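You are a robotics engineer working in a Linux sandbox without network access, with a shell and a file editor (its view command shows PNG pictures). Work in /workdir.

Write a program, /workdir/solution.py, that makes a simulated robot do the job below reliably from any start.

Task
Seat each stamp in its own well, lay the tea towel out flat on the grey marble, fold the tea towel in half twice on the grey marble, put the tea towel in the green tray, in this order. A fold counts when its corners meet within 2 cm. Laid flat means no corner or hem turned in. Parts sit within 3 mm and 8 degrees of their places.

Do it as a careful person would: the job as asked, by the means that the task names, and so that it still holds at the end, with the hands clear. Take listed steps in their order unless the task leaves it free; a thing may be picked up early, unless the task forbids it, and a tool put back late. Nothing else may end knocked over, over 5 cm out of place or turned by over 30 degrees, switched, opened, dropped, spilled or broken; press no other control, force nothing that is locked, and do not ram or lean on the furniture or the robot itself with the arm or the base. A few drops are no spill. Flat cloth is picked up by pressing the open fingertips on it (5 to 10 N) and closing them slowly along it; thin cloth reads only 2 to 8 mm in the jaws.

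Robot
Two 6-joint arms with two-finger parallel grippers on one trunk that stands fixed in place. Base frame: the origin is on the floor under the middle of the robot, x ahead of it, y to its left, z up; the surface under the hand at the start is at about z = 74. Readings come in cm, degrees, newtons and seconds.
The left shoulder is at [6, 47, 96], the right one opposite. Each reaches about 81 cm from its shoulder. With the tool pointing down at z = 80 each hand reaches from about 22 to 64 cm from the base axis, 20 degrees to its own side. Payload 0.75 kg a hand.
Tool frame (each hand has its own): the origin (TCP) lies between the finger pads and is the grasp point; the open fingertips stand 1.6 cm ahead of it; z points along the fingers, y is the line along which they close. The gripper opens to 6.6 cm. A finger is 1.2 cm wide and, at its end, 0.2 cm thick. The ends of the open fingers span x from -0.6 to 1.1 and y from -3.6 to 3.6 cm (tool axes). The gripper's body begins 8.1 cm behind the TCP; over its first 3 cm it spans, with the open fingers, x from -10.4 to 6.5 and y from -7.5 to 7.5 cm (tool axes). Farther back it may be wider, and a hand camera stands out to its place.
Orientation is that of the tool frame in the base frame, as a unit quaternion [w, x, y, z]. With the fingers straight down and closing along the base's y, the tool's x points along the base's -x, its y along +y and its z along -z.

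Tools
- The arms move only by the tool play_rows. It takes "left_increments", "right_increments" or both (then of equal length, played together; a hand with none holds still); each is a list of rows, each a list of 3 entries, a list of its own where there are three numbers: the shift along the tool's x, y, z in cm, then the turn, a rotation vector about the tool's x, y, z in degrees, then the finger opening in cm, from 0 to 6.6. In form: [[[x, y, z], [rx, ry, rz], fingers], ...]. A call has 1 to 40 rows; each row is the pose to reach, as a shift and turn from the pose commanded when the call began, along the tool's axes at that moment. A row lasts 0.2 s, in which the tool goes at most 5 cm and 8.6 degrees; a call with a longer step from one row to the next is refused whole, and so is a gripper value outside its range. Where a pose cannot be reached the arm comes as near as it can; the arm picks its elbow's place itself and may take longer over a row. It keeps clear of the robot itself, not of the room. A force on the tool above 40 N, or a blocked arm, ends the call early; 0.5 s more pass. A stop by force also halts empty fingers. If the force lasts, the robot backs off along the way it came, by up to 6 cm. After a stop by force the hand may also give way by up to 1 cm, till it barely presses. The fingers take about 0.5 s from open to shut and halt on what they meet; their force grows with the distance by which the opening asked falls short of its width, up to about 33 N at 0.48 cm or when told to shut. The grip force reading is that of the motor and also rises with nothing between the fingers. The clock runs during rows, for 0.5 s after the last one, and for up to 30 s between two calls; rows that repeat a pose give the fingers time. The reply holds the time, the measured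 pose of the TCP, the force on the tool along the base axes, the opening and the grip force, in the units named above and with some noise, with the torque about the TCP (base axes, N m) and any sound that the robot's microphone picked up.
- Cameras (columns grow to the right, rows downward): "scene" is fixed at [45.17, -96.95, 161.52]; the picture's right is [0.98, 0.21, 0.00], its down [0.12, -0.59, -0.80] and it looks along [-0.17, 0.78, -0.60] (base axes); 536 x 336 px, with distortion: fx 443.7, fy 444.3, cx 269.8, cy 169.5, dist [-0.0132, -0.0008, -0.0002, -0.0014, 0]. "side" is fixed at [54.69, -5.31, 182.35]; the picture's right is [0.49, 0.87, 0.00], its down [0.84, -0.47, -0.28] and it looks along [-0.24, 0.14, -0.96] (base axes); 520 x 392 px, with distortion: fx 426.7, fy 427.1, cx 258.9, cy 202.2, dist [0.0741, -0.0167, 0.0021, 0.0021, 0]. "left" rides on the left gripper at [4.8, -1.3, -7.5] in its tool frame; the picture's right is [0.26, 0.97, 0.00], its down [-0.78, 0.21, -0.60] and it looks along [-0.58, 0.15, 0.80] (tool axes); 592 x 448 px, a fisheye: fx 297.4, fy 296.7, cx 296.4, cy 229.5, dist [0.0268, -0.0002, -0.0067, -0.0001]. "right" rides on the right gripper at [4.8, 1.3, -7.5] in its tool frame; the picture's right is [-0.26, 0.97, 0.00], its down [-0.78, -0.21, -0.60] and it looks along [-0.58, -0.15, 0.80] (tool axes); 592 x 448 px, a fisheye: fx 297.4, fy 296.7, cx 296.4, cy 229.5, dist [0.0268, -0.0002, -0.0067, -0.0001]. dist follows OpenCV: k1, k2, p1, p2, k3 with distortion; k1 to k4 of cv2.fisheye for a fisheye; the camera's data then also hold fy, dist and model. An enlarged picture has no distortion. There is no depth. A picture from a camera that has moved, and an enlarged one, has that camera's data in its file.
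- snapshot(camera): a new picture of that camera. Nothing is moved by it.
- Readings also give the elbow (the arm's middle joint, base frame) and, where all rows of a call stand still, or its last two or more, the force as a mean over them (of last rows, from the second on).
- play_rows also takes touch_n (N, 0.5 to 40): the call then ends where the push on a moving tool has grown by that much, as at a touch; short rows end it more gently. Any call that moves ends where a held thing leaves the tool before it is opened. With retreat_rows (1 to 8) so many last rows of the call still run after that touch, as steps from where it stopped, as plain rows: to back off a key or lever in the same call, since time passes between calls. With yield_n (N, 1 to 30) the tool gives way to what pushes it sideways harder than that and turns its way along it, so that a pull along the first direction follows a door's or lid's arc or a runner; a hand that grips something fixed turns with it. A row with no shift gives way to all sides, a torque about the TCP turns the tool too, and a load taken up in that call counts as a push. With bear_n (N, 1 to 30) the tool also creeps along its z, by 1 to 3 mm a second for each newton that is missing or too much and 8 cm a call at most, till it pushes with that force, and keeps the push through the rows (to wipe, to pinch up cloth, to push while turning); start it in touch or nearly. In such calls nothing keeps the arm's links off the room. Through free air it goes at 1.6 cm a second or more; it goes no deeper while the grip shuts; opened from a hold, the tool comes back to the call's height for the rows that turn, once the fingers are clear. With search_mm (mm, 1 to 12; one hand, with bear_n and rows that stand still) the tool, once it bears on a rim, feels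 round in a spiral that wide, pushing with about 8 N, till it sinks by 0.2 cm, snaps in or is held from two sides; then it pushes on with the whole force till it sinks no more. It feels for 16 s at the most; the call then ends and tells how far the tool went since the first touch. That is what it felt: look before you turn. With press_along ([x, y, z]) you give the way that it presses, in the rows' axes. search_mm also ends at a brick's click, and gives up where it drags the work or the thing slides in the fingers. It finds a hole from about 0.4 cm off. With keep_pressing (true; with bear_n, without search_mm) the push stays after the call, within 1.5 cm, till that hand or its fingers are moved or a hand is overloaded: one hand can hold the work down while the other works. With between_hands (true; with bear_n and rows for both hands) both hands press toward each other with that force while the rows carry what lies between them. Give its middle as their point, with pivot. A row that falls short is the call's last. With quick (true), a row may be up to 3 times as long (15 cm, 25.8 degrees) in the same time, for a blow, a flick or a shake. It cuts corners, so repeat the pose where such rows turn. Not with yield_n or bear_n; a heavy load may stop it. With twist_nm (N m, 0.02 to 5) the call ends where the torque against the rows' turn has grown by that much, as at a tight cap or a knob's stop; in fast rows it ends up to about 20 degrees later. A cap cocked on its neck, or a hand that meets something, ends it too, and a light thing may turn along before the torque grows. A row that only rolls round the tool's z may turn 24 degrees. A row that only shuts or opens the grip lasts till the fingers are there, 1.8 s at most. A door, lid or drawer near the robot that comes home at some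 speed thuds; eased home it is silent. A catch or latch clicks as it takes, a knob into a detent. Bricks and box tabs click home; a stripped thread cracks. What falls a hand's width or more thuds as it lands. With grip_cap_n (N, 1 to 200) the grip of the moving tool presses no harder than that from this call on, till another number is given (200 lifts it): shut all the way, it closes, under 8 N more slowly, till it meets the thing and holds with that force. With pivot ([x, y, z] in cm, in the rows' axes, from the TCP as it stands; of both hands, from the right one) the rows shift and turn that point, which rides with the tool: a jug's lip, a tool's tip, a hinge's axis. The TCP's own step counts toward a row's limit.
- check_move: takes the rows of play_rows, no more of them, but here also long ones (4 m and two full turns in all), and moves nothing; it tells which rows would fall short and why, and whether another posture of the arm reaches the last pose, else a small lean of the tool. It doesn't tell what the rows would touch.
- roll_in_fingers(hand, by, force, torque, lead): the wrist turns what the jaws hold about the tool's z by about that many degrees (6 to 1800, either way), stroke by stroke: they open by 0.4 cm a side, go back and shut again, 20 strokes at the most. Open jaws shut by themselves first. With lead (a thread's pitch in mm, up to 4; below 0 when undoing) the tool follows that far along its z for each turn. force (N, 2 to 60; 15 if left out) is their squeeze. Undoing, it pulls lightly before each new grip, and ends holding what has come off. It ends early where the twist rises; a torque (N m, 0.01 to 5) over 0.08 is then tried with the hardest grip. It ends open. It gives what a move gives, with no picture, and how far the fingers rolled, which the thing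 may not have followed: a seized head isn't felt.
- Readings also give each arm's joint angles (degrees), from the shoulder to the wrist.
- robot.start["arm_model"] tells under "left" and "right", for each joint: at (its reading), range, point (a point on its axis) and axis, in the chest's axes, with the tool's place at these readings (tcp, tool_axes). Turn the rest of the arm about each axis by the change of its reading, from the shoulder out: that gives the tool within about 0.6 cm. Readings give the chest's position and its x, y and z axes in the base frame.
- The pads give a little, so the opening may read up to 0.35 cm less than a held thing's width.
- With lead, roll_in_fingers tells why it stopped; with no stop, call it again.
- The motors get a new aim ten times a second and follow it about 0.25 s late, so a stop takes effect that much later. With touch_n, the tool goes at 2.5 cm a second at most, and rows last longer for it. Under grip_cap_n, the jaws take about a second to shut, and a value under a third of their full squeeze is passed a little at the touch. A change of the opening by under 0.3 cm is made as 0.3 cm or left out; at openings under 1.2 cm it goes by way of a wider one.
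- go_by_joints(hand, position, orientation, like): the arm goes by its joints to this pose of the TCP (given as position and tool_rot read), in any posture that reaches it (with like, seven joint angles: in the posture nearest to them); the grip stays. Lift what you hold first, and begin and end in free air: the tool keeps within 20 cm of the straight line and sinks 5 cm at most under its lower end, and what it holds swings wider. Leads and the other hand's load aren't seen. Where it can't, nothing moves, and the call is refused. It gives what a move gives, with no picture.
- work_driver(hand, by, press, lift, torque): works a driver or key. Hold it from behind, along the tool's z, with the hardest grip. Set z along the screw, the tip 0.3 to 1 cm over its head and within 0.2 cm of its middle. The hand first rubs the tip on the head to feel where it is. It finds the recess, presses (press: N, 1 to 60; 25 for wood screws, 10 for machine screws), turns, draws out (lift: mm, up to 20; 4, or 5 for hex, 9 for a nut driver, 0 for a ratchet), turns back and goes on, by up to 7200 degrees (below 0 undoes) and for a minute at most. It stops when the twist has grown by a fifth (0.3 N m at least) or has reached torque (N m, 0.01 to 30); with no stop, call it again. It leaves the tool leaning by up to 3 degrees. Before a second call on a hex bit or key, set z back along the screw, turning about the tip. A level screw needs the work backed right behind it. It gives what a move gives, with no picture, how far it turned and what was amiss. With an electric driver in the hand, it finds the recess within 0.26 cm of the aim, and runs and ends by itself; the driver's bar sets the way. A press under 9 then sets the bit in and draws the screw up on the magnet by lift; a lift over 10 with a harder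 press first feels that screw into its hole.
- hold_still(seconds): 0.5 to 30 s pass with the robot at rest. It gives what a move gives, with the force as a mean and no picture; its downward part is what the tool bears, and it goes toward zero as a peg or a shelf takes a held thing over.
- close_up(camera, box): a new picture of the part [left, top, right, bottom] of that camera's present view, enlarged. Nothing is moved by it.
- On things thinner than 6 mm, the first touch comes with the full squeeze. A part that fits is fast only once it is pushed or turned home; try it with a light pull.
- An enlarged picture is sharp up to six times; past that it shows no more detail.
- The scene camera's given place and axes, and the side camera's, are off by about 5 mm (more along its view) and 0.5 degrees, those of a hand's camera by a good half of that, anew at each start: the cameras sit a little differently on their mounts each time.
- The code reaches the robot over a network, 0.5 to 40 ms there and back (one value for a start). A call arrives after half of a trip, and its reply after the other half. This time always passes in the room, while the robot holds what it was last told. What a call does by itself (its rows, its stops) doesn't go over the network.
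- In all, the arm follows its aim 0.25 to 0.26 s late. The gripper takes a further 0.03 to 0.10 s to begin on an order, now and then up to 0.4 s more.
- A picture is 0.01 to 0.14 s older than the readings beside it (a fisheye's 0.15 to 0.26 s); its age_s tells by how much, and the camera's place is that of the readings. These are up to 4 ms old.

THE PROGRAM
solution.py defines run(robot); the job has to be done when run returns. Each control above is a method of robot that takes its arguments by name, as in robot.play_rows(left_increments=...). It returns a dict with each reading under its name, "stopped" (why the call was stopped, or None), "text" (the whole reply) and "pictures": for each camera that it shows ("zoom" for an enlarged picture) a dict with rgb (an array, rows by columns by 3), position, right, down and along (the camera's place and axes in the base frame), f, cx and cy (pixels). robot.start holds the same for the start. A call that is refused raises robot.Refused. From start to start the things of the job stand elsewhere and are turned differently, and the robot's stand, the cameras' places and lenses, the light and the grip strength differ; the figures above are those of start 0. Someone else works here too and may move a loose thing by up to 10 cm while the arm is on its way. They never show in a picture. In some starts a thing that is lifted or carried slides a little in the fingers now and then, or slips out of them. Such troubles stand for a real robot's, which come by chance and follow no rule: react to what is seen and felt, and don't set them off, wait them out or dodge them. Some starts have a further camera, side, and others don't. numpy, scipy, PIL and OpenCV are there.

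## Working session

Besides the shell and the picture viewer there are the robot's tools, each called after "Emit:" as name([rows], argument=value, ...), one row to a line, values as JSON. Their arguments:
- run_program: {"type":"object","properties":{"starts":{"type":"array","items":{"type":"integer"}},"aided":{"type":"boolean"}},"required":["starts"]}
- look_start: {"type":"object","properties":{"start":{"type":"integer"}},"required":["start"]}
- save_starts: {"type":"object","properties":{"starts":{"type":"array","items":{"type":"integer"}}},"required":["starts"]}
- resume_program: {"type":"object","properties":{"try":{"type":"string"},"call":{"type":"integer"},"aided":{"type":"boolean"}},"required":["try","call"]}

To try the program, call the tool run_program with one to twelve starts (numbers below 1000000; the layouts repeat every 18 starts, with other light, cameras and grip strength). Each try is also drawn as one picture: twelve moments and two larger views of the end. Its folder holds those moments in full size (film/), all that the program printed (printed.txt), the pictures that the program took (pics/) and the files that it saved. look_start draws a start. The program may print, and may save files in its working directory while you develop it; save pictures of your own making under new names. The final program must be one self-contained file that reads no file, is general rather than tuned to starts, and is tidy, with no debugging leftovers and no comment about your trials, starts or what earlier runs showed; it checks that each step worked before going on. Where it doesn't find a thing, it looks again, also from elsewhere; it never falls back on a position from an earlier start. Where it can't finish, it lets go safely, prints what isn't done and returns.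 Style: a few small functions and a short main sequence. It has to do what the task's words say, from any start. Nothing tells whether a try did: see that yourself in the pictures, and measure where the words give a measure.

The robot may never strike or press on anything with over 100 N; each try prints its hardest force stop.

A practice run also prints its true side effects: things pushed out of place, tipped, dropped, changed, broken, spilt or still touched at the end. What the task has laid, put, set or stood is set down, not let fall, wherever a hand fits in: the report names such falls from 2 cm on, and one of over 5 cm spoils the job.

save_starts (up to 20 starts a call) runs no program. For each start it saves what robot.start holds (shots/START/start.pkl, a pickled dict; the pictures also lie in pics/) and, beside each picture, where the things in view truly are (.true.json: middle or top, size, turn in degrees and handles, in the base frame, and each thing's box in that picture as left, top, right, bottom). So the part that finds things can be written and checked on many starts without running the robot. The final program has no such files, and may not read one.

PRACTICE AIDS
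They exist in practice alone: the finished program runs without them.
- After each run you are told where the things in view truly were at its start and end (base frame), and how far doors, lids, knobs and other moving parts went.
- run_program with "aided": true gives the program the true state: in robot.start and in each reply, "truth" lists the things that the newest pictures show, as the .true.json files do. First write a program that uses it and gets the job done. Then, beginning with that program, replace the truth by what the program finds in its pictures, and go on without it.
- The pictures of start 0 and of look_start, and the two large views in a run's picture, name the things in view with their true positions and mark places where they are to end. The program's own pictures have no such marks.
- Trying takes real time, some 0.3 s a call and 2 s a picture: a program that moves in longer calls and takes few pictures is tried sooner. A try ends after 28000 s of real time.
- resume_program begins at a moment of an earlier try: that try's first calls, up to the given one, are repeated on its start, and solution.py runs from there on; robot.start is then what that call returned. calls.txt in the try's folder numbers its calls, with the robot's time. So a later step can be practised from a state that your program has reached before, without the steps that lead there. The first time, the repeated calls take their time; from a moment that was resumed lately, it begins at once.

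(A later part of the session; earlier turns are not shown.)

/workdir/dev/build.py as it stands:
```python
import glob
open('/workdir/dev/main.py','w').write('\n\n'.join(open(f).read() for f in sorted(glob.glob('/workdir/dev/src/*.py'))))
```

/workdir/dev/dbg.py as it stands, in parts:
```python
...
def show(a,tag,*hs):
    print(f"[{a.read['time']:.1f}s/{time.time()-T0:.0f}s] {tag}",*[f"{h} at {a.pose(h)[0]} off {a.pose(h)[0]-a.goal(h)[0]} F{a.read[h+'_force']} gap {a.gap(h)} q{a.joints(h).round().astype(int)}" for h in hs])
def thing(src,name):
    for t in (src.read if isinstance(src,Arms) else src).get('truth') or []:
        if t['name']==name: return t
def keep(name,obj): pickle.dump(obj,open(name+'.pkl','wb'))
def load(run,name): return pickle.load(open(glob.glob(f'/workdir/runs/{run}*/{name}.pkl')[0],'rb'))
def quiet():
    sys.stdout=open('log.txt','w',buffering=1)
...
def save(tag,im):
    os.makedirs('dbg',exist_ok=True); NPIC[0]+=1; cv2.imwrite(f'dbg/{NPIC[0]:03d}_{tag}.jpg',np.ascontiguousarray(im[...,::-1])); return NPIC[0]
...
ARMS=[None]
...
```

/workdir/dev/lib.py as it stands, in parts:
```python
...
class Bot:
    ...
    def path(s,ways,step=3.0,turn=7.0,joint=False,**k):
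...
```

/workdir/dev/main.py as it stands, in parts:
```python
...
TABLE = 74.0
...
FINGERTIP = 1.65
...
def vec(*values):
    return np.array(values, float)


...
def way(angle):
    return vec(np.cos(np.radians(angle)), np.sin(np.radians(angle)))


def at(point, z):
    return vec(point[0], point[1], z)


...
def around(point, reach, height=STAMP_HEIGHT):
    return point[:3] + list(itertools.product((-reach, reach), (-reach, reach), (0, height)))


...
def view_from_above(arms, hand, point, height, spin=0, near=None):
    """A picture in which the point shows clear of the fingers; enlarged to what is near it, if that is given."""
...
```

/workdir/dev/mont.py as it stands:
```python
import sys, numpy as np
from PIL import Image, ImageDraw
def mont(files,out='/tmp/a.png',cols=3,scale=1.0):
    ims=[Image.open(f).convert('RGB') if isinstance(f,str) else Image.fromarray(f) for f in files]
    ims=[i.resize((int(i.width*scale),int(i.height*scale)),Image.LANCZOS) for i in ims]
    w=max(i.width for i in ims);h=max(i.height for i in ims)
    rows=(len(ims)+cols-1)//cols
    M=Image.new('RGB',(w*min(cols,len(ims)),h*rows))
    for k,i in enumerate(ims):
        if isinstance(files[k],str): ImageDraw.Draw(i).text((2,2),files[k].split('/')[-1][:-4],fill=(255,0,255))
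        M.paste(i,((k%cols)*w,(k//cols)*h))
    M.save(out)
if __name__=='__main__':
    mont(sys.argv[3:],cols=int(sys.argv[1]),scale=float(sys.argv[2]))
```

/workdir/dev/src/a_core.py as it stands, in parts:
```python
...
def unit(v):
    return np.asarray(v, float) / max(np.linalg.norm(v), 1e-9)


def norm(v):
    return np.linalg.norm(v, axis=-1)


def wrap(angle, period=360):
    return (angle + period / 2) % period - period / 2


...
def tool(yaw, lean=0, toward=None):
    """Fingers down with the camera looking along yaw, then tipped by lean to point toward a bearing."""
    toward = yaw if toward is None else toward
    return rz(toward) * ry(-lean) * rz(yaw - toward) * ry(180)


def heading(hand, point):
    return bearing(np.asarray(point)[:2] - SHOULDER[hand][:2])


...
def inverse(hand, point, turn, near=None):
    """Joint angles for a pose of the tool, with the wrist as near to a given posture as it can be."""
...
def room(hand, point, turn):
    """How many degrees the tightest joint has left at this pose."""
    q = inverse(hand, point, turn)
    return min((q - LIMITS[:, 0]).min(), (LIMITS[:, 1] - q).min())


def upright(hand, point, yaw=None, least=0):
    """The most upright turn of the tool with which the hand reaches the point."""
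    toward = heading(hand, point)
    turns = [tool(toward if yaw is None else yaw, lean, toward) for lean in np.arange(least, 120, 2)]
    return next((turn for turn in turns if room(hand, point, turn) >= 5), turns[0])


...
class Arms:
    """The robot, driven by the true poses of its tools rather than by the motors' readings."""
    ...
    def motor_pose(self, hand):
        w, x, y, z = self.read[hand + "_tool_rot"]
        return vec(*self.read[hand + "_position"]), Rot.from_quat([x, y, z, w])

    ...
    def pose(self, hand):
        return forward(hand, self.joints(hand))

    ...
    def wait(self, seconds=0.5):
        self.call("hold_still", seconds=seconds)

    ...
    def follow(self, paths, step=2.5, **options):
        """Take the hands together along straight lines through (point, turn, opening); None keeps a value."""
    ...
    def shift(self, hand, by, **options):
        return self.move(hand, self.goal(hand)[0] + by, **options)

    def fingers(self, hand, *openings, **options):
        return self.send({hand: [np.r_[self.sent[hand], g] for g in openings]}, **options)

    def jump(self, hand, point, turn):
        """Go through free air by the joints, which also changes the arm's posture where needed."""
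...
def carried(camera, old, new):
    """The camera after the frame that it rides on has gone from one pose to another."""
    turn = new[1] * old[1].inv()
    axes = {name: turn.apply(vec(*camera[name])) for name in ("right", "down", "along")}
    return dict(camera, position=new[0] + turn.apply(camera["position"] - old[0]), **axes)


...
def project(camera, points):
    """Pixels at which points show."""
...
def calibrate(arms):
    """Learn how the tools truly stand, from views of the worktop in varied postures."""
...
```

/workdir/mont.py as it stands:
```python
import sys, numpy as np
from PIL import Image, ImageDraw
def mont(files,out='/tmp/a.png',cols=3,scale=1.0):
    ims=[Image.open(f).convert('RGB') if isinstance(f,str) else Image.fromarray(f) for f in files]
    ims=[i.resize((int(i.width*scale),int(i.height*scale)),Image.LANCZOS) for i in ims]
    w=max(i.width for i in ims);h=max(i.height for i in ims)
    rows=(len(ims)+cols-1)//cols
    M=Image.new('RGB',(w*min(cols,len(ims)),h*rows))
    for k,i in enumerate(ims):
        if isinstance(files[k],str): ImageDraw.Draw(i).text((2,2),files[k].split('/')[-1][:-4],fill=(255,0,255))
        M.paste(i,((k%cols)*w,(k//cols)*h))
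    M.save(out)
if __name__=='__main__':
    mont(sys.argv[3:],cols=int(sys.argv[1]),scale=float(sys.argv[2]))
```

```bash
cd /workdir; cat > dev/h3.py <<'E'
import sys; sys.path.insert(0,'/workdir/dev')
from dbg import *
S=pickle.load(open('shots/3/start.pkl','rb'))
class R: start=S
a=Arms(R); h='left'; cam=S['pictures'][h]; first=a.motor_pose(h)
def clear(c,P):
    # margin in px: to picture edge and to line through fingertips
    uv=project(c,P); t=project(cam,first[0]+first[1].apply([[1.1,-3.3,1.65],[1.1,3.3,1.65]])); d=unit(t[1]-t[0]); n=np.array([d[1],-d[0]]); n*=-np.sign(n[1])
    return min(uv[:,1].min(),((uv-t[0])@n).min())
def ev(x,yc):
    p=vec(x[0],yc+x[1],x[2]); Rr=tool(x[3],x[4],x[5]); c=carried(cam,first,(p,Rr))
    P=np.array([[xx,yc+yy,74] for xx in (20,62) for yy in (-26,0,26)])
    d=P-c['position']; ob=np.degrees(np.arctan2(norm(d[:,:2]),-d[:,2])).max()
    return clear(c,P),room(h,p,Rr),ob,c['position'],inverse(h,p,Rr)
def cost(x):
    s=0
    for yc in (5,15,25):
        m,r,ob,_,q=ev(x,yc); s+=ob+2*max(0,3-m)+5*max(0,8-r)+max(0,25-abs(q[4]))
    return s
for x0 in ([25,5,128,180,30,0],[20,5,120,0,20,0],[25,10,130,180,30,-30]):
    r=minimize(cost,x0,method='Nelder-Mead',options=dict(maxfev=1500,initial_simplex=np.array(x0)+np.vstack([np.zeros(6),np.eye(6)*6])))
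    print(r.x,r.fun)
    for yc in (5,15,25): print('  ',*[np.round(v,1) for v in ev(r.x,yc)])
E
python3 dev/h3.py
```

```text
[ 19.5   22.2  122.64 175.25  26.53  19.83] 239.36027552603565
   -13.1 8.0 47.7 [ 20.8  26.8 131.4] [  77.4  -17.1   79.1  -30.1  118.  -121.8]
   -13.1 8.0 47.7 [ 20.8  36.8 131.4] [  68.3  -33.3   90.7  -30.4  118.  -132.1]
   -13.1 8.4 47.7 [ 20.8  46.8 131.4] [  29.   -45.5   95.6  -21.   110.3 -166.6]
[ 14.68  14.15 128.79 -14.65  27.28 -48.73] 147.75940092167795
   2.9 18.0 49.0 [  7.7  21.4 133.8] [ 82.8 -13.6  61.8 -15.7 108.   60.2]
   2.9 15.2 49.0 [  7.7  31.4 133.8] [ 76.5 -29.6  73.8 -13.2 110.8  54.4]
   2.9 8.0 49.0 [  7.7  41.4 133.8] [ 20.1 -41.   77.9  14.4 118.   15.1]
[ 18.34  16.81 131.68 184.21  29.68 -24.67] 264.2814917397544
   -19.2 8.0 43.7 [ 19.3  25.1 139.9] [  80.9   -8.5   49.9  -27.8  118.  -112.6]
   -19.2 8.0 43.7 [ 19.3  35.1 139.9] [  73.1  -25.    64.   -24.8  118.  -118.9]
   -19.2 8.3 43.7 [ 19.3  45.1 139.9] [  17.5  -35.8   68.6    4.   117.7 -155.5]
```

```bash
cd /workdir
cat > dev/src/e_cloth.py <<'E'
# ---------------------------------------------------------------- handling cloth

LENGTH, WIDTH = 44.0, 28.0
TIPS = vec(0.25, 0, FINGERTIP)


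def in_clear_view(arms, hand, pose, points):
    """Whether the hand's camera, with the tool at this pose, has the points before its fingers."""
    camera = carried(arms.camera(hand), arms.pose(hand), pose)
    tips = project(camera, pose[0] + pose[1].apply([[1.1, -3.3, FINGERTIP], [1.1, 3.3, FINGERTIP]]))
    spots = project(camera, points)
    return spots[:, 1].min() > 0 and np.all(spots[:, 1] < np.polyval(np.polyfit(*tips.T, 1), spots[:, 0]))


def overlook(arms, points):
    """A picture of these points by the left hand, from as low and as nearly overhead as will show them all."""
    hand, centre = "left", points.mean(0)
    for height, back in itertools.product(range(93, 130, 6), range(0, 30, 2)):
        place = vec(centre[0] - back, centre[1] + (height - 93) / 2.5, height)
        turn = upright(hand, place, -15)
        if in_clear_view(arms, hand, (place, turn), points):
            break
    arms.jump(hand, place, turn)
    return arms.look(hand, points)


def pinch_turn(hand, spot, across):
    """The most upright turn with both fingertips level and closing along a bearing, and its lean."""
    toward = heading(hand, spot)
    for lean in range(0, 45, 2):
        turn = tool(toward + wrap(across + 90 - toward, 180), lean)
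        if room(hand, at(spot, TABLE) - turn.apply(TIPS), turn) >= 4:
            return turn, lean
    return None, 90


def pinch(arms, hand, spot, turn, width=3.2, height=TABLE):
    """Press the open fingertips on the cloth and close them along it."""
    point = at(spot, height + 0.8) - turn.apply(TIPS)
    arms.follow({hand: [(point + [0, 0, 5], turn, width), (point, None, None)]}, step=1.5)
    down = turn.inv().apply([0, 0, -1]).tolist()
    arms.fingers(hand, *[width] * 6, bear_n=6, press_along=down)
    arms.fingers(hand, width * 2 / 3, width / 3, 0, 0, bear_n=6, press_along=down)
E
cat >> dev/dbg.py <<'E'

# ---- checkpoints for resume_program
def ncalls():
    return NC[0]
NC=[0]
class Counting:
    def __init__(s,robot): s._r=robot; s.start=robot.start; s.Refused=robot.Refused
    def __getattr__(s,n):
        f=getattr(s._r,n)
        def g(**k):
            NC[0]+=1; r=f(**k); LAST[0]=r; return r
        return g
LAST=[None]
def checkpoint(a,tag,**extra):
    a.wait(); st={k:v for k,v in a.__dict__.items() if k!='robot'}
    keep('cp_'+tag,dict(state=st,start=a.robot.start,n=NC[0],extra=extra)); print('CHECKPOINT',tag,'call',NC[0],'time',a.read['time'])
def begin(robot):
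    """Arms, and the extras of the checkpoint if this is a resumed run"""
    quiet(); r=Counting(robot)
    if robot.start['time']<0.01: a=Arms(r); ARMS[0]=a; return a,None
    for f in sorted(glob.glob('/workdir/runs/*/cp_*.pkl')):
        c=pickle.load(open(f,'rb')); rd=c['state']['read']
        if abs(rd['time']-robot.start['time'])<0.3 and norm(vec(*rd['left_position'])-robot.start['left_position'])<0.3 and norm(vec(*rd['right_position'])-robot.start['right_position'])<0.3:
            r.start=c['start']; a=Arms(r); a.__dict__.update(c['state']); a.read.update(robot.start); NC[0]=c['n']; ARMS[0]=a; print('resumed',f); return a,dict(c['extra'],tag=f.split('cp_')[1][:-4])
    raise SystemExit('no checkpoint')
def corners(a):
    t=thing(a,'tea towel'); return None if t is None else np.array(t['own_corners'])
def towel(a,tag=''):
    t=thing(a,'tea towel'); print('   towel',tag,*((t['own_corners'],t['lies_open'],'top',t['top_z']) if t else ['unseen']))
def shot(a,tag,pic):
    n=save(tag,pic['rgb']); keep(f'dbg/{n:03d}_{tag}',dict(pic=pic,towel=thing(a,'tea towel'),truth=a.read.get('truth')))
_look=Arms.look
def look(s,*x,**k):
    p=_look(s,*x,**k)
    if LAST[0] and LAST[0].get('truth'): s.read['truth']=LAST[0]['truth']
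    return p
Arms.look=look
E
python3 dev/build.py
cat > solution.py <<'E'
import sys; sys.path.insert(0,'/workdir/dev')
from dbg import *
def run(robot):
    a,cp=begin(robot)
    views=main.calibrate(a); keep('views',views)
    yc=thing(robot.start,'grey marble')['top'][1]
    area=np.array([[x,yc+y,74] for x in (21,61) for y in (-26,0,26)],float)
    shot(a,'heap',overlook(a,area)); show(a,'over','left'); towel(a); checkpoint(a,'heap',yc=yc)
    c=corners(a)[0]
    shot(a,'c0',view_from_above(a,'left',c,90,0,around(c,6,1)))
    spot=c[:2]+[1.2,1.2]
    turn,lean=min((pinch_turn('left',spot,b) for b in (0,90)),key=lambda t:t[1]); print('lean',lean)
    pinch(a,'left',spot,turn); show(a,'pinched','left')
    a.shift('left',vec(0,0,5),step=1.5); show(a,'up','left'); towel(a)
    land=vec(29,max(yc-18,0))
    P=lambda p,least=0:(p,upright('left',p,least=least),None)
    a.follow({'left':[P(at(c,100),20),P(at(land,130))]}); a.wait(1); show(a,'hang','left'); towel(a); checkpoint(a,'hang',yc=yc)
    a.robot.snapshot(camera='scene')
    d=way(60)
    a.follow({'left':[P(at(land+22*d,108),30)]},step=2); show(a,'trail','left'); towel(a)
    C=corners(a); c=C[2]
    shot(a,'tip',view_from_above(a,'right',c,92,0,around(c,10,1))); towel(a)
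    a.robot.snapshot(camera='scene')
    checkpoint(a,'trail',yc=yc)
E
```

```text
(no output)
```

Emit:
run_program(starts=[0,2,5,8,9,13], aided=true)

```text
start 0: the program ran to its end; ended at 83 s after 60 calls; force stops 0; side effects: tea towel is still touched; picture: runs/022_start0/film.png
truly, at the start (base frame, cm): round biscuit stamp middle [28.8, -30.0, 77.2], turned -2.0 degrees; square biscuit stamp middle [34.5, -14.3, 77.2], turned -65.0 degrees; six-sided biscuit stamp middle [33.1, -20.7, 77.2], turned -178.0 degrees; oval biscuit stamp middle [40.5, -20.7, 77.2], turned -116.0 degrees; three-sided biscuit stamp middle [35.0, -29.0, 77.2], turned -125.0 degrees; diamond biscuit stamp middle [27.0, -23.3, 77.2], turned 98.0 degrees; oblong biscuit stamp middle [41.7, -14.4, 77.2], turned 112.0 degrees; tea towel middle [40.2, 24.0, 75.6], its own corners [[40.7, 9.8, 74.1], [46.1, 22.7, 74.1], [33.3, 34.6, 74.1], [37.0, 27.4, 76.8]], 24% lying open; grey marble top [41.0, 15.0, 74.0], turned -90.0 degrees; towel tray top [39.8, 46.5, 74.4], turned -97.0 degrees; drying board middle [40.5, -21.5, 74.5], turned -90.0 degrees; stamp holder middle [50.8, -21.5, 75.8], turned -90.0 degrees; skinning box front clip middle [37.0, -35.1, 74.6], turned to 0.0 degrees (shut 0.0, open 90.0); green tray middle [39.8, 46.5, 75.1], turned -97.0 degrees
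truly, at the end (base frame, cm): round biscuit stamp middle [28.8, -30.0, 77.2], turned -2.0 degrees; square biscuit stamp middle [34.5, -14.3, 77.2], turned -65.0 degrees; six-sided biscuit stamp middle [33.1, -20.7, 77.2], turned -178.0 degrees; oval biscuit stamp middle [40.5, -20.7, 77.2], turned -116.0 degrees; three-sided biscuit stamp middle [35.0, -29.0, 77.2], turned -125.0 degrees; diamond biscuit stamp middle [27.0, -23.3, 77.2], turned 98.0 degrees; oblong biscuit stamp middle [41.7, -14.4, 77.2], turned 112.0 degrees; tea towel middle [37.1, 15.6, 81.7], its own corners [[41.3, 18.3, 106.0], [28.5, 7.9, 76.3], [28.9, 4.5, 75.0], [41.9, 19.0, 75.2]], 15% lying open; grey marble top [41.0, 15.0, 74.0], turned -90.0 degrees; towel tray top [34.0, 17.6, 74.4], turned -90.0 degrees; green tray middle [34.0, 17.6, 75.1], turned -90.0 degrees; drying board middle [40.5, -21.5, 74.5], turned -90.0 degrees; stamp holder middle [50.8, -21.5, 75.8], turned -90.0 degrees; skinning box front clip middle [37.0, -35.1, 74.6], turned to 0.0 degrees (shut 0.0, open 90.0)
truly, parts that move: skinning box front clip turns from 0 (shut) to 90 (open) degrees: 0 at the start, 0 to 0 on the way, 0 at the end; skinning box back clip turns from 0 (shut) to 90 (open) degrees: 0 at the start, 0 to 0 on the way, 0 at the end; skinning box right clip turns from 0 (shut) to 90 (open) degrees: 0 at the start, 0 to 0 on the way, 0 at the end

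start 2: the program ran to its end; ended at 82 s after 60 calls; force stops 0; side effects: tea towel is still touched; picture: runs/022_start2/film.png
truly, at the start (base frame, cm): round biscuit stamp middle [28.0, -18.7, 77.2], turned -90.0 degrees; square biscuit stamp middle [40.8, -17.9, 77.2], turned -83.0 degrees; six-sided biscuit stamp middle [29.8, -11.9, 77.2], turned -71.0 degrees; oval biscuit stamp middle [35.8, -2.7, 77.2], turned -148.0 degrees; three-sided biscuit stamp middle [35.0, -19.1, 77.2], turned -125.0 degrees; diamond biscuit stamp middle [28.0, -4.3, 77.2], turned -120.0 degrees; oblong biscuit stamp middle [41.3, -6.9, 77.2], turned -108.0 degrees; tea towel middle [37.9, 28.4, 75.8], its own corners [[39.0, 15.1, 74.1], [43.9, 29.3, 74.1], [32.1, 39.6, 74.1], [32.9, 31.1, 76.6]], 20% lying open; grey marble top [41.0, 25.0, 74.0], turned -90.0 degrees; towel tray top [39.6, 56.6, 74.4], turned -78.0 degrees; drying board middle [40.5, -11.5, 74.5], turned -90.0 degrees; stamp holder middle [50.8, -11.5, 75.8], turned -90.0 degrees; skinning box front clip middle [37.0, -25.1, 74.6], turned to 0.0 degrees (shut 0.0, open 90.0); skinning box lid middle [37.0, -32.5, 75.7], turned -180.0 degrees; skinning box right clip middle [26.7, -32.5, 74.6], turned to 0.0 degrees (shut 0.0, open 90.0); green tray middle [39.6, 56.6, 75.1], turned -78.0 degrees
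truly, at the end (base frame, cm): round biscuit stamp middle [28.0, -18.7, 77.2], turned -90.0 degrees; square biscuit stamp middle [40.8, -17.9, 77.2], turned -83.0 degrees; six-sided biscuit stamp middle [29.8, -11.9, 77.2], turned -71.0 degrees; oval biscuit stamp middle [35.8, -2.7, 77.2], turned -148.0 degrees; three-sided biscuit stamp middle [35.0, -19.1, 77.2], turned -125.0 degrees; diamond biscuit stamp middle [28.0, -4.3, 77.2], turned -120.0 degrees; oblong biscuit stamp middle [41.3, -6.9, 77.2], turned -108.0 degrees; tea towel middle [36.3, 23.0, 81.5], its own corners [[40.6, 25.3, 106.6], [32.3, 17.5, 74.2], [30.8, 7.5, 74.1], [38.5, 24.2, 76.8]], 21% lying open; grey marble top [41.0, 25.0, 74.0], turned -90.0 degrees; towel tray top [39.6, 56.6, 74.4], turned -78.0 degrees; drying board middle [40.5, -11.5, 74.5], turned -90.0 degrees; stamp holder middle [50.8, -11.5, 75.8], turned -90.0 degrees; skinning box front clip middle [37.0, -25.1, 74.6], turned to 0.0 degrees (shut 0.0, open 90.0); green tray middle [39.6, 56.6, 75.1], turned -78.0 degrees
truly, parts that move: skinning box front clip turns from 0 (shut) to 90 (open) degrees: 0 at the start, 0 to 0 on the way, 0 at the end; skinning box right clip turns from 0 (shut) to 90 (open) degrees: 0 at the start, 0 to 0 on the way, 0 at the end; skinning box back clip turns from 0 (shut) to 90 (open) degrees: 0 at the start, 0 to 0 on the way, 0 at the end; skinning box left clip turns from 0 (shut) to 90 (open) degrees: 0 at the start, 0 to 0 on the way, 0 at the end

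start 5: the program ran to its end; ended at 77 s after 60 calls; force stops 0; side effects: tea towel is still touched; picture: runs/022_start5/film.png
truly, at the start (base frame, cm): round biscuit stamp middle [28.0, -28.7, 77.2], turned -90.0 degrees; square biscuit stamp middle [37.0, -12.3, 77.2], turned -32.0 degrees; six-sided biscuit stamp middle [28.0, -21.5, 77.2], turned -75.0 degrees; oval biscuit stamp middle [34.5, -21.5, 77.2], turned -40.0 degrees; three-sided biscuit stamp middle [35.0, -29.0, 77.2], turned -125.0 degrees; diamond biscuit stamp middle [28.3, -11.5, 77.2], turned 63.0 degrees; oblong biscuit stamp middle [40.7, -21.5, 77.2], turned -80.0 degrees; tea towel middle [40.1, 14.5, 75.9], its own corners [[42.6, 0.1, 74.1], [46.3, 14.8, 74.1], [33.3, 25.6, 74.1], [31.4, 11.6, 74.2]], 23% lying open; grey marble top [41.0, 15.0, 74.0], turned -90.0 degrees; towel tray top [40.1, 47.7, 74.4], turned -83.0 degrees; drying board middle [40.5, -21.5, 74.5], turned -90.0 degrees; stamp holder middle [50.8, -21.5, 75.8], turned -90.0 degrees; skinning box front clip middle [37.0, -35.1, 74.6], turned to 0.0 degrees (shut 0.0, open 90.0); green tray middle [40.1, 47.7, 75.1], turned -83.0 degrees; skinning box lid middle [37.0, -42.5, 75.7], turned -180.0 degrees; skinning box right clip middle [26.7, -42.5, 74.6], turned to 0.0 degrees (shut 0.0, open 90.0)
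truly, at the end (base frame, cm): round biscuit stamp middle [28.0, -28.7, 77.2], turned -90.0 degrees; square biscuit stamp middle [37.0, -12.3, 77.2], turned -32.0 degrees; six-sided biscuit stamp middle [28.0, -21.5, 77.2], turned -75.0 degrees; oval biscuit stamp middle [34.5, -21.5, 77.2], turned -40.0 degrees; three-sided biscuit stamp middle [35.0, -29.0, 77.2], turned -125.0 degrees; diamond biscuit stamp middle [28.3, -11.5, 77.2], turned 63.0 degrees; oblong biscuit stamp middle [40.7, -21.5, 77.2], turned -80.0 degrees; tea towel middle [37.7, 13.1, 82.3], its own corners [[41.7, 17.9, 106.1], [40.9, 8.8, 74.3], [25.7, -2.9, 74.7], [40.6, 14.0, 76.5]], 17% lying open; grey marble top [41.0, 15.0, 74.0], turned -90.0 degrees; towel tray top [40.1, 47.7, 74.4], turned -83.0 degrees; drying board middle [40.5, -21.5, 74.5], turned -90.0 degrees; stamp holder middle [50.8, -21.5, 75.8], turned -90.0 degrees; skinning box front clip middle [37.0, -35.1, 74.6], turned to 0.0 degrees (shut 0.0, open 90.0); green tray middle [40.1, 47.7, 75.1], turned -83.0 degrees; skinning box right clip middle [26.7, -42.5, 74.6], turned to 0.0 degrees (shut 0.0, open 90.0)
truly, parts that move: skinning box front clip turns from 0 (shut) to 90 (open) degrees: 0 at the start, 0 to 0 on the way, 0 at the end; skinning box right clip turns from 0 (shut) to 90 (open) degrees: 0 at the start, 0 to 0 on the way, 0 at the end; skinning box back clip turns from 0 (shut) to 90 (open) degrees: 0 at the start, 0 to 0 on the way, 0 at the end

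start 8: the program ran to its end; ended at 82 s after 60 calls; force stops 0; side effects: tea towel is still touched; picture: runs/022_start8/film.png
truly, at the start (base frame, cm): round biscuit stamp middle [28.0, -38.7, 77.2], turned -90.0 degrees; square biscuit stamp middle [34.5, -24.3, 77.2], turned -65.0 degrees; six-sided biscuit stamp middle [28.0, -31.5, 77.2], turned -75.0 degrees; oval biscuit stamp middle [34.5, -31.5, 77.2], turned -40.0 degrees; three-sided biscuit stamp middle [35.0, -39.1, 77.2], turned -125.0 degrees; diamond biscuit stamp middle [28.0, -24.3, 77.2], turned -120.0 degrees; oblong biscuit stamp middle [40.7, -27.4, 77.2], turned 66.0 degrees; tea towel middle [36.1, 6.6, 76.0], its own corners [[38.2, -7.8, 74.1], [41.7, 5.4, 74.1], [28.4, 16.1, 74.1], [32.7, 9.0, 77.0]], 21% lying open; grey marble top [41.0, 5.0, 74.0], turned -90.0 degrees; towel tray top [40.8, 36.4, 74.4], turned -88.0 degrees; stamp holder middle [50.8, -31.5, 75.8], turned -90.0 degrees; drying board middle [40.5, -31.5, 74.5], turned -90.0 degrees; skinning box front clip middle [37.0, -45.1, 74.6], turned to 0.0 degrees (shut 0.0, open 90.0); skinning box left clip middle [47.3, -52.5, 74.6], turned to 0.0 degrees (shut 0.0, open 90.0); skinning box lid middle [37.0, -52.5, 75.7], turned -180.0 degrees; skinning box back clip middle [37.0, -59.9, 74.6], turned to 0.0 degrees (shut 0.0, open 90.0)
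truly, at the end (base frame, cm): round biscuit stamp middle [28.0, -38.7, 77.2], turned -90.0 degrees; square biscuit stamp middle [34.5, -24.3, 77.2], turned -65.0 degrees; six-sided biscuit stamp middle [28.0, -31.5, 77.2], turned -75.0 degrees; oval biscuit stamp middle [34.5, -31.5, 77.2], turned -40.0 degrees; three-sided biscuit stamp middle [35.0, -39.1, 77.2], turned -125.0 degrees; diamond biscuit stamp middle [28.0, -24.3, 77.2], turned -120.0 degrees; oblong biscuit stamp middle [40.7, -27.4, 77.2], turned 66.0 degrees; tea towel middle [35.9, 17.7, 82.1], its own corners [[41.2, 18.0, 106.3], [31.2, 5.5, 74.1], [29.0, 7.1, 74.1], [32.3, 17.2, 77.2]], 16% lying open; grey marble top [41.0, 5.0, 74.0], turned -90.0 degrees; towel tray top [40.8, 36.4, 74.4], turned -88.0 degrees; green tray middle [40.8, 36.4, 75.1], turned -88.0 degrees; yellow t-shirt middle [65.4, 39.7, 77.1], its own corners (two of the hem, then the upper outer ends) [[68.6, 40.8, 74.9], [66.0, 41.5, 74.1], [59.6, 48.3, 74.1], [68.1, 29.7, 74.2]], the middle of its top edge [61.0, 38.0, 74.2], 21% lying open
truly, parts that move: skinning box front clip turns from 0 (shut) to 90 (open) degrees: 0 at the start, 0 to 0 on the way, 0 at the end; skinning box left clip turns from 0 (shut) to 90 (open) degrees: 0 at the start, 0 to 0 on the way, 0 at the end; skinning box back clip turns from 0 (shut) to 90 (open) degrees: 0 at the start, 0 to 0 on the way, 0 at the end; skinning box right clip turns from 0 (shut) to 90 (open) degrees: 0 at the start, 0 to 0 on the way, 0 at the end

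start 9: the program ran to its end; ended at 81 s after 60 calls; force stops 0; side effects: none; picture: runs/022_start9/film.png
truly, at the start (base frame, cm): round biscuit stamp middle [28.0, -28.7, 77.2], turned -90.0 degrees; square biscuit stamp middle [40.1, -12.8, 77.2], turned -52.0 degrees; six-sided biscuit stamp middle [28.0, -21.5, 77.2], turned -75.0 degrees; oval biscuit stamp middle [34.5, -21.5, 77.2], turned -40.0 degrees; three-sided biscuit stamp middle [35.0, -29.1, 77.2], turned -125.0 degrees; diamond biscuit stamp middle [28.0, -14.3, 77.2], turned -120.0 degrees; oblong biscuit stamp middle [40.7, -21.5, 77.2], turned -80.0 degrees; tea towel middle [37.7, 21.2, 75.9], its own corners [[38.7, 8.0, 74.1], [43.0, 22.6, 74.1], [29.7, 32.1, 74.1], [35.6, 23.5, 77.4]], 20% lying open; grey marble top [41.0, 15.0, 74.0], turned -90.0 degrees; towel tray top [39.4, 48.3, 74.4], turned -84.0 degrees; drying board middle [40.5, -21.5, 74.5], turned -90.0 degrees; stamp holder middle [50.8, -21.5, 75.8], turned -90.0 degrees; skinning box front clip middle [37.0, -35.1, 74.6], turned to 0.0 degrees (shut 0.0, open 90.0); skinning box lid middle [37.0, -42.5, 75.7], turned -180.0 degrees; skinning box right clip middle [26.7, -42.5, 74.6], turned to 0.0 degrees (shut 0.0, open 90.0); skinning box left clip middle [47.3, -42.5, 74.6], turned to 0.0 degrees (shut 0.0, open 90.0)
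truly, at the end (base frame, cm): round biscuit stamp middle [28.0, -28.7, 77.2], turned -90.0 degrees; square biscuit stamp middle [40.1, -12.8, 77.2], turned -52.0 degrees; six-sided biscuit stamp middle [28.0, -21.5, 77.2], turned -75.0 degrees; oval biscuit stamp middle [34.5, -21.5, 77.2], turned -40.0 degrees; three-sided biscuit stamp middle [35.0, -29.1, 77.2], turned -125.0 degrees; diamond biscuit stamp middle [28.0, -14.3, 77.2], turned -120.0 degrees; oblong biscuit stamp middle [40.7, -21.5, 77.2], turned -80.0 degrees; tea towel middle [37.7, 21.2, 75.9], its own corners [[40.0, 7.9, 74.1], [43.0, 22.6, 74.1], [29.7, 32.1, 74.1], [35.6, 23.4, 77.4]], 20% lying open; grey marble top [41.0, 15.0, 74.0], turned -90.0 degrees; towel tray top [39.4, 48.3, 74.4], turned -84.0 degrees; drying board middle [40.5, -21.5, 74.5], turned -90.0 degrees; stamp holder middle [50.8, -21.5, 75.8], turned -90.0 degrees; green tray middle [39.4, 48.3, 75.1], turned -84.0 degrees
truly, parts that move: skinning box front clip turns from 0 (shut) to 90 (open) degrees: 0 at the start, 0 to 0 on the way, 0 at the end; skinning box right clip turns from 0 (shut) to 90 (open) degrees: 0 at the start, 0 to 0 on the way, 0 at the end; skinning box left clip turns from 0 (shut) to 90 (open) degrees: 0 at the start, 0 to 0 on the way, 0 at the end; skinning box back clip turns from 0 (shut) to 90 (open) degrees: 0 at the start, 0 to 0 on the way, 0 at the end

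start 13: the program ran to its end; ended at 82 s after 60 calls; force stops 0; side effects: tea towel is still touched; picture: runs/022_start13/film.png
truly, at the start (base frame, cm): round biscuit stamp middle [28.0, -28.7, 77.2], turned -90.0 degrees; square biscuit stamp middle [34.5, -14.3, 77.2], turned -65.0 degrees; six-sided biscuit stamp middle [40.4, -13.6, 77.2], turned 109.0 degrees; oval biscuit stamp middle [34.5, -21.5, 77.2], turned -40.0 degrees; three-sided biscuit stamp middle [35.0, -29.1, 77.2], turned -125.0 degrees; diamond biscuit stamp middle [28.0, -14.3, 77.2], turned -120.0 degrees; oblong biscuit stamp middle [40.7, -21.5, 77.2], turned -80.0 degrees; tea towel middle [41.3, 16.9, 75.7], its own corners [[40.6, 2.8, 74.1], [47.1, 16.2, 74.1], [35.8, 28.5, 74.1], [44.8, 20.7, 77.6]], 21% lying open; grey marble top [41.0, 15.0, 74.0], turned -90.0 degrees; towel tray top [40.9, 48.0, 74.4], turned -95.0 degrees; drying board middle [40.5, -21.5, 74.5], turned -90.0 degrees; green tray middle [40.9, 48.0, 75.1], turned -95.0 degrees; stamp holder middle [50.8, -21.5, 75.8], turned -90.0 degrees; skinning box front clip middle [37.0, -35.1, 74.6], turned to 0.0 degrees (shut 0.0, open 90.0)
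truly, at the end (base frame, cm): round biscuit stamp middle [28.0, -28.7, 77.2], turned -90.0 degrees; square biscuit stamp middle [34.5, -14.3, 77.2], turned -65.0 degrees; six-sided biscuit stamp middle [40.4, -13.6, 77.2], turned 109.0 degrees; oval biscuit stamp middle [34.5, -21.5, 77.2], turned -40.0 degrees; three-sided biscuit stamp middle [35.0, -29.1, 77.2], turned -125.0 degrees; diamond biscuit stamp middle [28.0, -14.3, 77.2], turned -120.0 degrees; oblong biscuit stamp middle [40.7, -21.5, 77.2], turned -80.0 degrees; tea towel middle [36.7, 17.9, 85.6], its own corners [[42.0, 18.1, 106.5], [37.7, 6.9, 75.5], [25.6, 9.5, 74.1], [39.9, 15.2, 89.6]], 15% lying open; grey marble top [41.0, 15.0, 74.0], turned -90.0 degrees; towel tray top [40.9, 48.0, 74.4], turned -95.0 degrees; drying board middle [40.5, -21.5, 74.5], turned -90.0 degrees; green tray middle [40.9, 48.0, 75.1], turned -95.0 degrees; stamp holder middle [50.8, -21.5, 75.8], turned -90.0 degrees
truly, parts that move: skinning box front clip turns from 0 (shut) to 90 (open) degrees: 0 at the start, 0 to 0 on the way, 0 at the end; skinning box back clip turns from 0 (shut) to 90 (open) degrees: 0 at the start, 0 to 0 on the way, 0 at the end; skinning box right clip turns from 0 (shut) to 90 (open) degrees: 0 at the start, 0 to 0 on the way, 0 at the end
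```

```bash
cd /workdir; for s in 0 9 13; do echo == $s; cut -c1-170 runs/022_start$s/log.txt; done; python3 dev/mont.py 6 0.45 $(for k in 001 002 003; do for s in 0 2 5 8 9 13; do ls runs/022_start$s/dbg/${k}*.jpg; done; done)
```

```text
== 0
[50.3s/85s] over left at [ 12.95  29.34 129.02] off [-0.05 -0.06  0.02] F[2.6, -1.4, -3.7] gap 6.61 q[ 68 -25  67   0 120  53]
   towel  [[40.7, 9.8, 74.1], [46.1, 22.7, 74.1], [33.3, 34.6, 74.1], [37.0, 27.4, 76.8]] 0.24 top 79.0
CHECKPOINT heap call 43 time 51.3
lean 0
[65.2s/120s] pinched left at [41.99 10.6  75.83] off [0. 0. 0.] F[-6.0, 6.1, 9.0] gap 0.2 q[ 45  47  76   0  56 -45]
[66.5s/126s] up left at [42.12 10.64 80.54] off [ 0.13  0.04 -0.29] F[-1.5, 0.7, -7.2] gap 0.2 q[ 45  42  76   0  62 -45]
   towel  [[42.3, 9.7, 78.7], [46.1, 22.7, 74.1], [33.3, 34.6, 74.1], [37.0, 27.5, 76.7]] 0.23 top 79.5
[73.2s/151s] hang left at [ 29.16  -0.04 129.43] off [ 0.16 -0.04 -0.57] F[4.5, -7.0, 9.7] gap 0.2 q[64 17 33  0 81  0]
   towel  [[30.0, -1.7, 128.7], [22.6, -0.9, 86.5], [29.6, 4.9, 74.1], [31.8, 1.9, 97.6]] 0.08 top 128.7
CHECKPOINT hang call 53 time 74.2
[78.1s/166s] trail left at [ 40.07  19.34 107.62] off [ 0.07  0.28 -0.38] F[0.1, -0.7, 4.9] gap 0.2 q[39 -4 97  0 57 -1]
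   towel  [[41.3, 18.2, 106.3], [28.5, 7.9, 76.3], [28.9, 4.4, 75.0], [41.5, 19.2, 75.5]] 0.15 top 106.4
   towel  [[41.3, 18.3, 106.0], [28.5, 7.9, 76.3], [28.9, 4.5, 75.0], [41.9, 19.0, 75.2]] 0.15 top 106.2
CHECKPOINT trail call 60 time 82.8
== 9
[48.3s/83s] over left at [ 12.76  29.97 129.35] off [-0.24  0.57  0.35] F[0.5, 4.5, -10.9] gap 6.59 q[ 69 -26  67   0 120  54]
   towel  [[38.7, 8.0, 74.1], [43.0, 22.6, 74.1], [29.7, 32.1, 74.1], [35.6, 23.5, 77.4]] 0.2 top 79.5
CHECKPOINT heap call 43 time 49.3
lean 0
[62.8s/117s] pinched left at [39.87  8.95 76.09] off [0. 0. 0.] F[-1.6, 0.3, 11.0] gap 0.2 q[ 48  46  77   0  56 -42]
   note: 64.5 play_rows ['stopped in row 4 (left hand): the held thing left the tool; the commanded pose is now the measured one']
[64.5s/121s] up left at [39.92  8.99 79.88] off [0. 0. 0.] F[2.3, -3.5, 1.0] gap 0.0 q[ 48  42  77   0  61 -42]
   towel  [[40.0, 7.9, 74.1], [43.0, 22.6, 74.1], [29.7, 32.1, 74.1], [35.6, 23.4, 77.4]] 0.2 top 79.5
[71.3s/129s] hang left at [ 28.65   0.6  131.05] off [-0.35  0.6   1.05] F[-6.2, 14.3, -17.2] gap 0.0 q[64 16 30  0 82  0]
   towel  [[40.0, 7.9, 74.1], [43.0, 22.6, 74.1], [29.7, 32.1, 74.1], [35.6, 23.4, 77.4]] 0.2 top 79.5
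CHECKPOINT hang call 53 time 72.4
[76.1s/135s] trail left at [ 39.8   19.25 108.66] off [-0.2   0.2   0.66] F[0.2, -0.5, 4.9] gap 0.0 q[39 -5 96  0 58 -1]
   towel  [[40.0, 7.9, 74.1], [43.0, 22.6, 74.1], [29.7, 32.1, 74.1], [35.6, 23.4, 77.4]] 0.2 top 79.5
   towel  [[40.0, 7.9, 74.1], [43.0, 22.6, 74.1], [29.7, 32.1, 74.1], [35.6, 23.4, 77.4]] 0.2 top 79.5
CHECKPOINT trail call 60 time 81.0
== 13
[49.3s/82s] over left at [ 13.07  29.13 128.87] off [ 0.07 -0.27 -0.13] F[0.2, 2.2, -9.9] gap 6.6 q[ 69 -25  67   0 120  54]
   towel  [[40.6, 2.8, 74.1], [47.1, 16.2, 74.1], [35.8, 28.5, 74.1], [44.8, 20.7, 77.6]] 0.21 top 79.0
CHECKPOINT heap call 43 time 50.3
lean 0
[64.3s/119s] pinched left at [42.02  3.62 75.86] off [0. 0. 0.] F[4.5, -5.9, 11.6] gap 0.35 q[ 50  57  55   0  67 -40]
[65.9s/125s] up left at [42.16  3.78 80.53] off [ 0.14  0.16 -0.33] F[-0.1, -0.6, -5.8] gap 0.3 q[ 50  53  54   0  72 -40]
   towel  [[42.6, 2.8, 78.7], [47.1, 16.2, 74.1], [35.8, 28.5, 74.1], [44.9, 20.7, 77.5]] 0.2 top 82.2
[72.1s/146s] hang left at [ 29.08  -0.09 129.72] off [ 0.08 -0.09 -0.28] F[-6.3, 14.0, -15.4] gap 0.3 q[64 18 31  0 82  0]
   towel  [[30.3, -2.1, 129.4], [30.8, -4.8, 87.3], [25.9, 4.7, 80.2], [27.5, -4.8, 112.0]] 0.07 top 129.5
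CHECKPOINT hang call 53 time 73.1
[76.8s/163s] trail left at [ 40.06  19.22 107.7 ] off [ 0.06  0.17 -0.3 ] F[0.4, -0.8, 4.6] gap 0.3 q[39 -4 96  0 58 -1]
   towel  [[42.0, 18.0, 106.7], [37.6, 6.8, 75.5], [25.6, 9.5, 74.1], [39.9, 15.9, 89.5]] 0.15 top 107.2
   towel  [[42.0, 18.1, 106.5], [37.7, 6.9, 75.5], [25.6, 9.5, 74.1], [39.9, 15.3, 89.6]] 0.15 top 107.0
CHECKPOINT trail call 60 time 81.5
```

View /tmp/a.png

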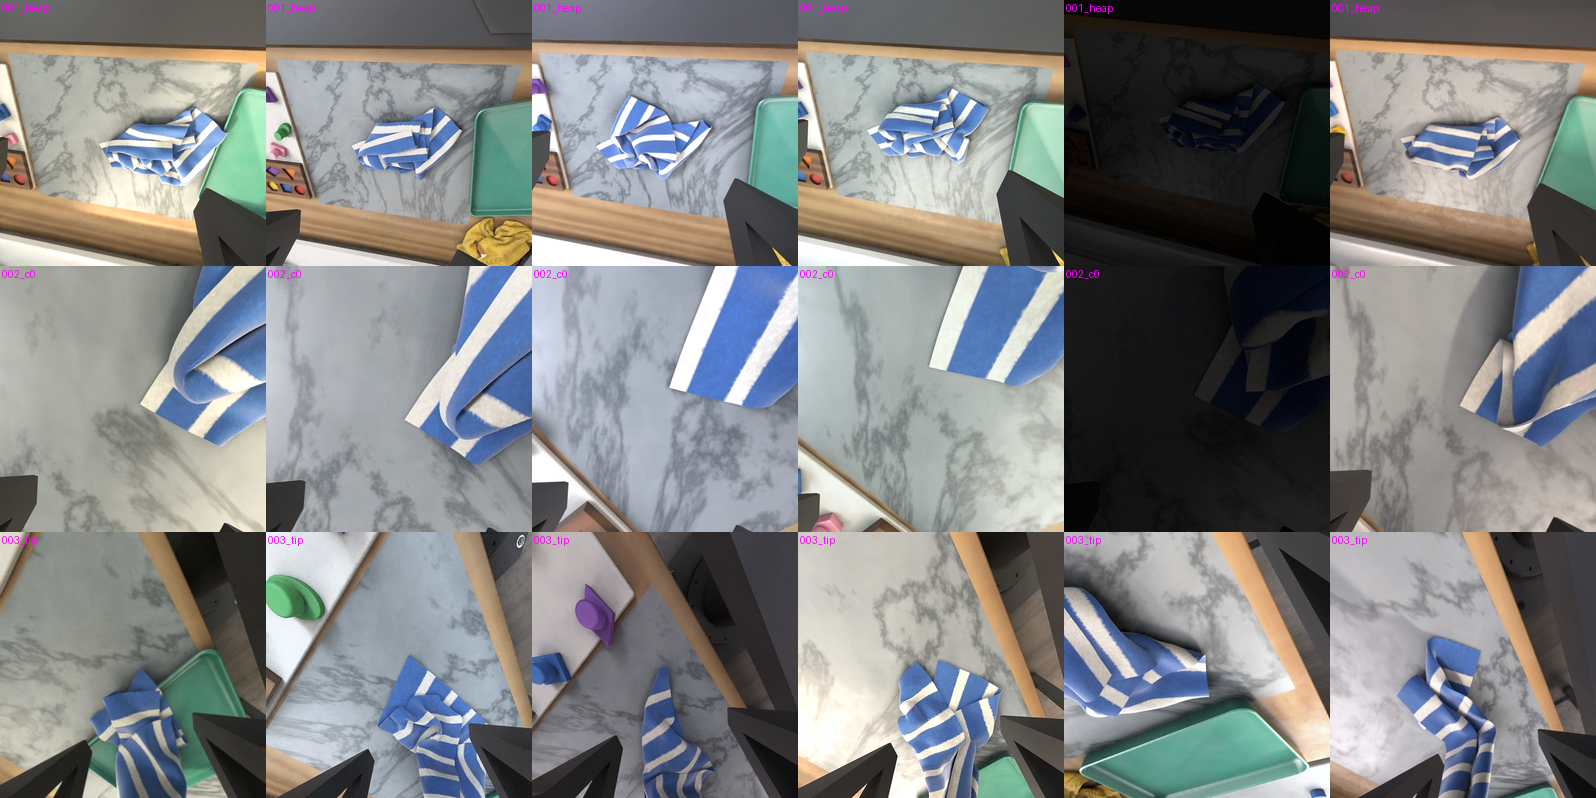

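View /workdir/runs/022_start0/film.png

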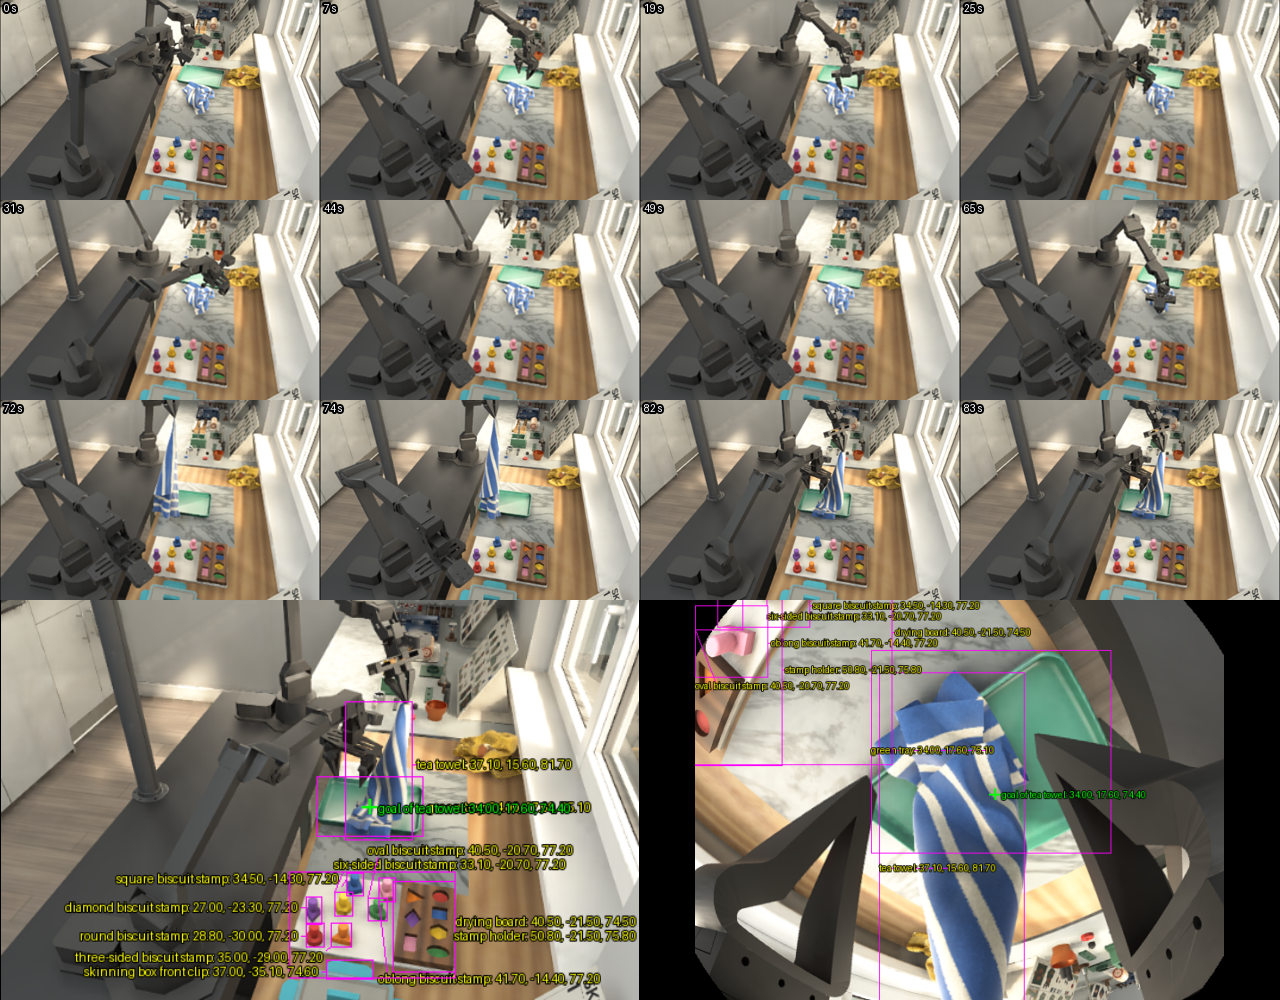

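Emit:
save_starts(starts=[100,101,102,103,104,105,106,107,108,109,110,111,112,113,114,115,116,117,118,119])

```text
shots/100: start.pkl, pics/000_scene.true.json, pics/000_right.true.json, pics/000_left.true.json, pics/000_side.true.json
shots/101: start.pkl, pics/000_scene.true.json, pics/000_right.true.json, pics/000_left.true.json, pics/000_side.true.json
shots/102: start.pkl, pics/000_scene.true.json, pics/000_right.true.json, pics/000_left.true.json, pics/000_side.true.json
shots/103: start.pkl, pics/000_scene.true.json, pics/000_right.true.json, pics/000_left.true.json, pics/000_side.true.json
shots/104: start.pkl, pics/000_scene.true.json, pics/000_right.true.json, pics/000_left.true.json, pics/000_side.true.json
shots/105: start.pkl, pics/000_scene.true.json, pics/000_right.true.json, pics/000_left.true.json, pics/000_side.true.json
shots/106: start.pkl, pics/000_scene.true.json, pics/000_right.true.json, pics/000_left.true.json, pics/000_side.true.json
shots/107: start.pkl, pics/000_scene.true.json, pics/000_right.true.json, pics/000_left.true.json, pics/000_side.true.json
shots/108: start.pkl, pics/000_scene.true.json, pics/000_right.true.json, pics/000_left.true.json, pics/000_side.true.json
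shots/109: start.pkl, pics/000_scene.true.json, pics/000_right.true.json, pics/000_left.true.json, pics/000_side.true.json
shots/110: start.pkl, pics/000_scene.true.json, pics/000_right.true.json, pics/000_left.true.json, pics/000_side.true.json
shots/111: start.pkl, pics/000_scene.true.json, pics/000_right.true.json, pics/000_left.true.json, pics/000_side.true.json
shots/112: start.pkl, pics/000_scene.true.json, pics/000_right.true.json, pics/000_left.true.json, pics/000_side.true.json
shots/113: start.pkl, pics/000_scene.true.json, pics/000_right.true.json, pics/000_left.true.json, pics/000_side.true.json
shots/114: start.pkl, pics/000_scene.true.json, pics/000_right.true.json, pics/000_left.true.json, pics/000_side.true.json
shots/115: start.pkl, pics/000_scene.true.json, pics/000_right.true.json, pics/000_left.true.json, pics/000_side.true.json
shots/116: start.pkl, pics/000_scene.true.json, pics/000_right.true.json, pics/000_left.true.json, pics/000_side.true.json
shots/117: start.pkl, pics/000_scene.true.json, pics/000_right.true.json, pics/000_left.true.json, pics/000_side.true.json
shots/118: start.pkl, pics/000_scene.true.json, pics/000_right.true.json, pics/000_left.true.json, pics/000_side.true.json
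shots/119: start.pkl, pics/000_scene.true.json, pics/000_right.true.json, pics/000_left.true.json, pics/000_side.true.json
```

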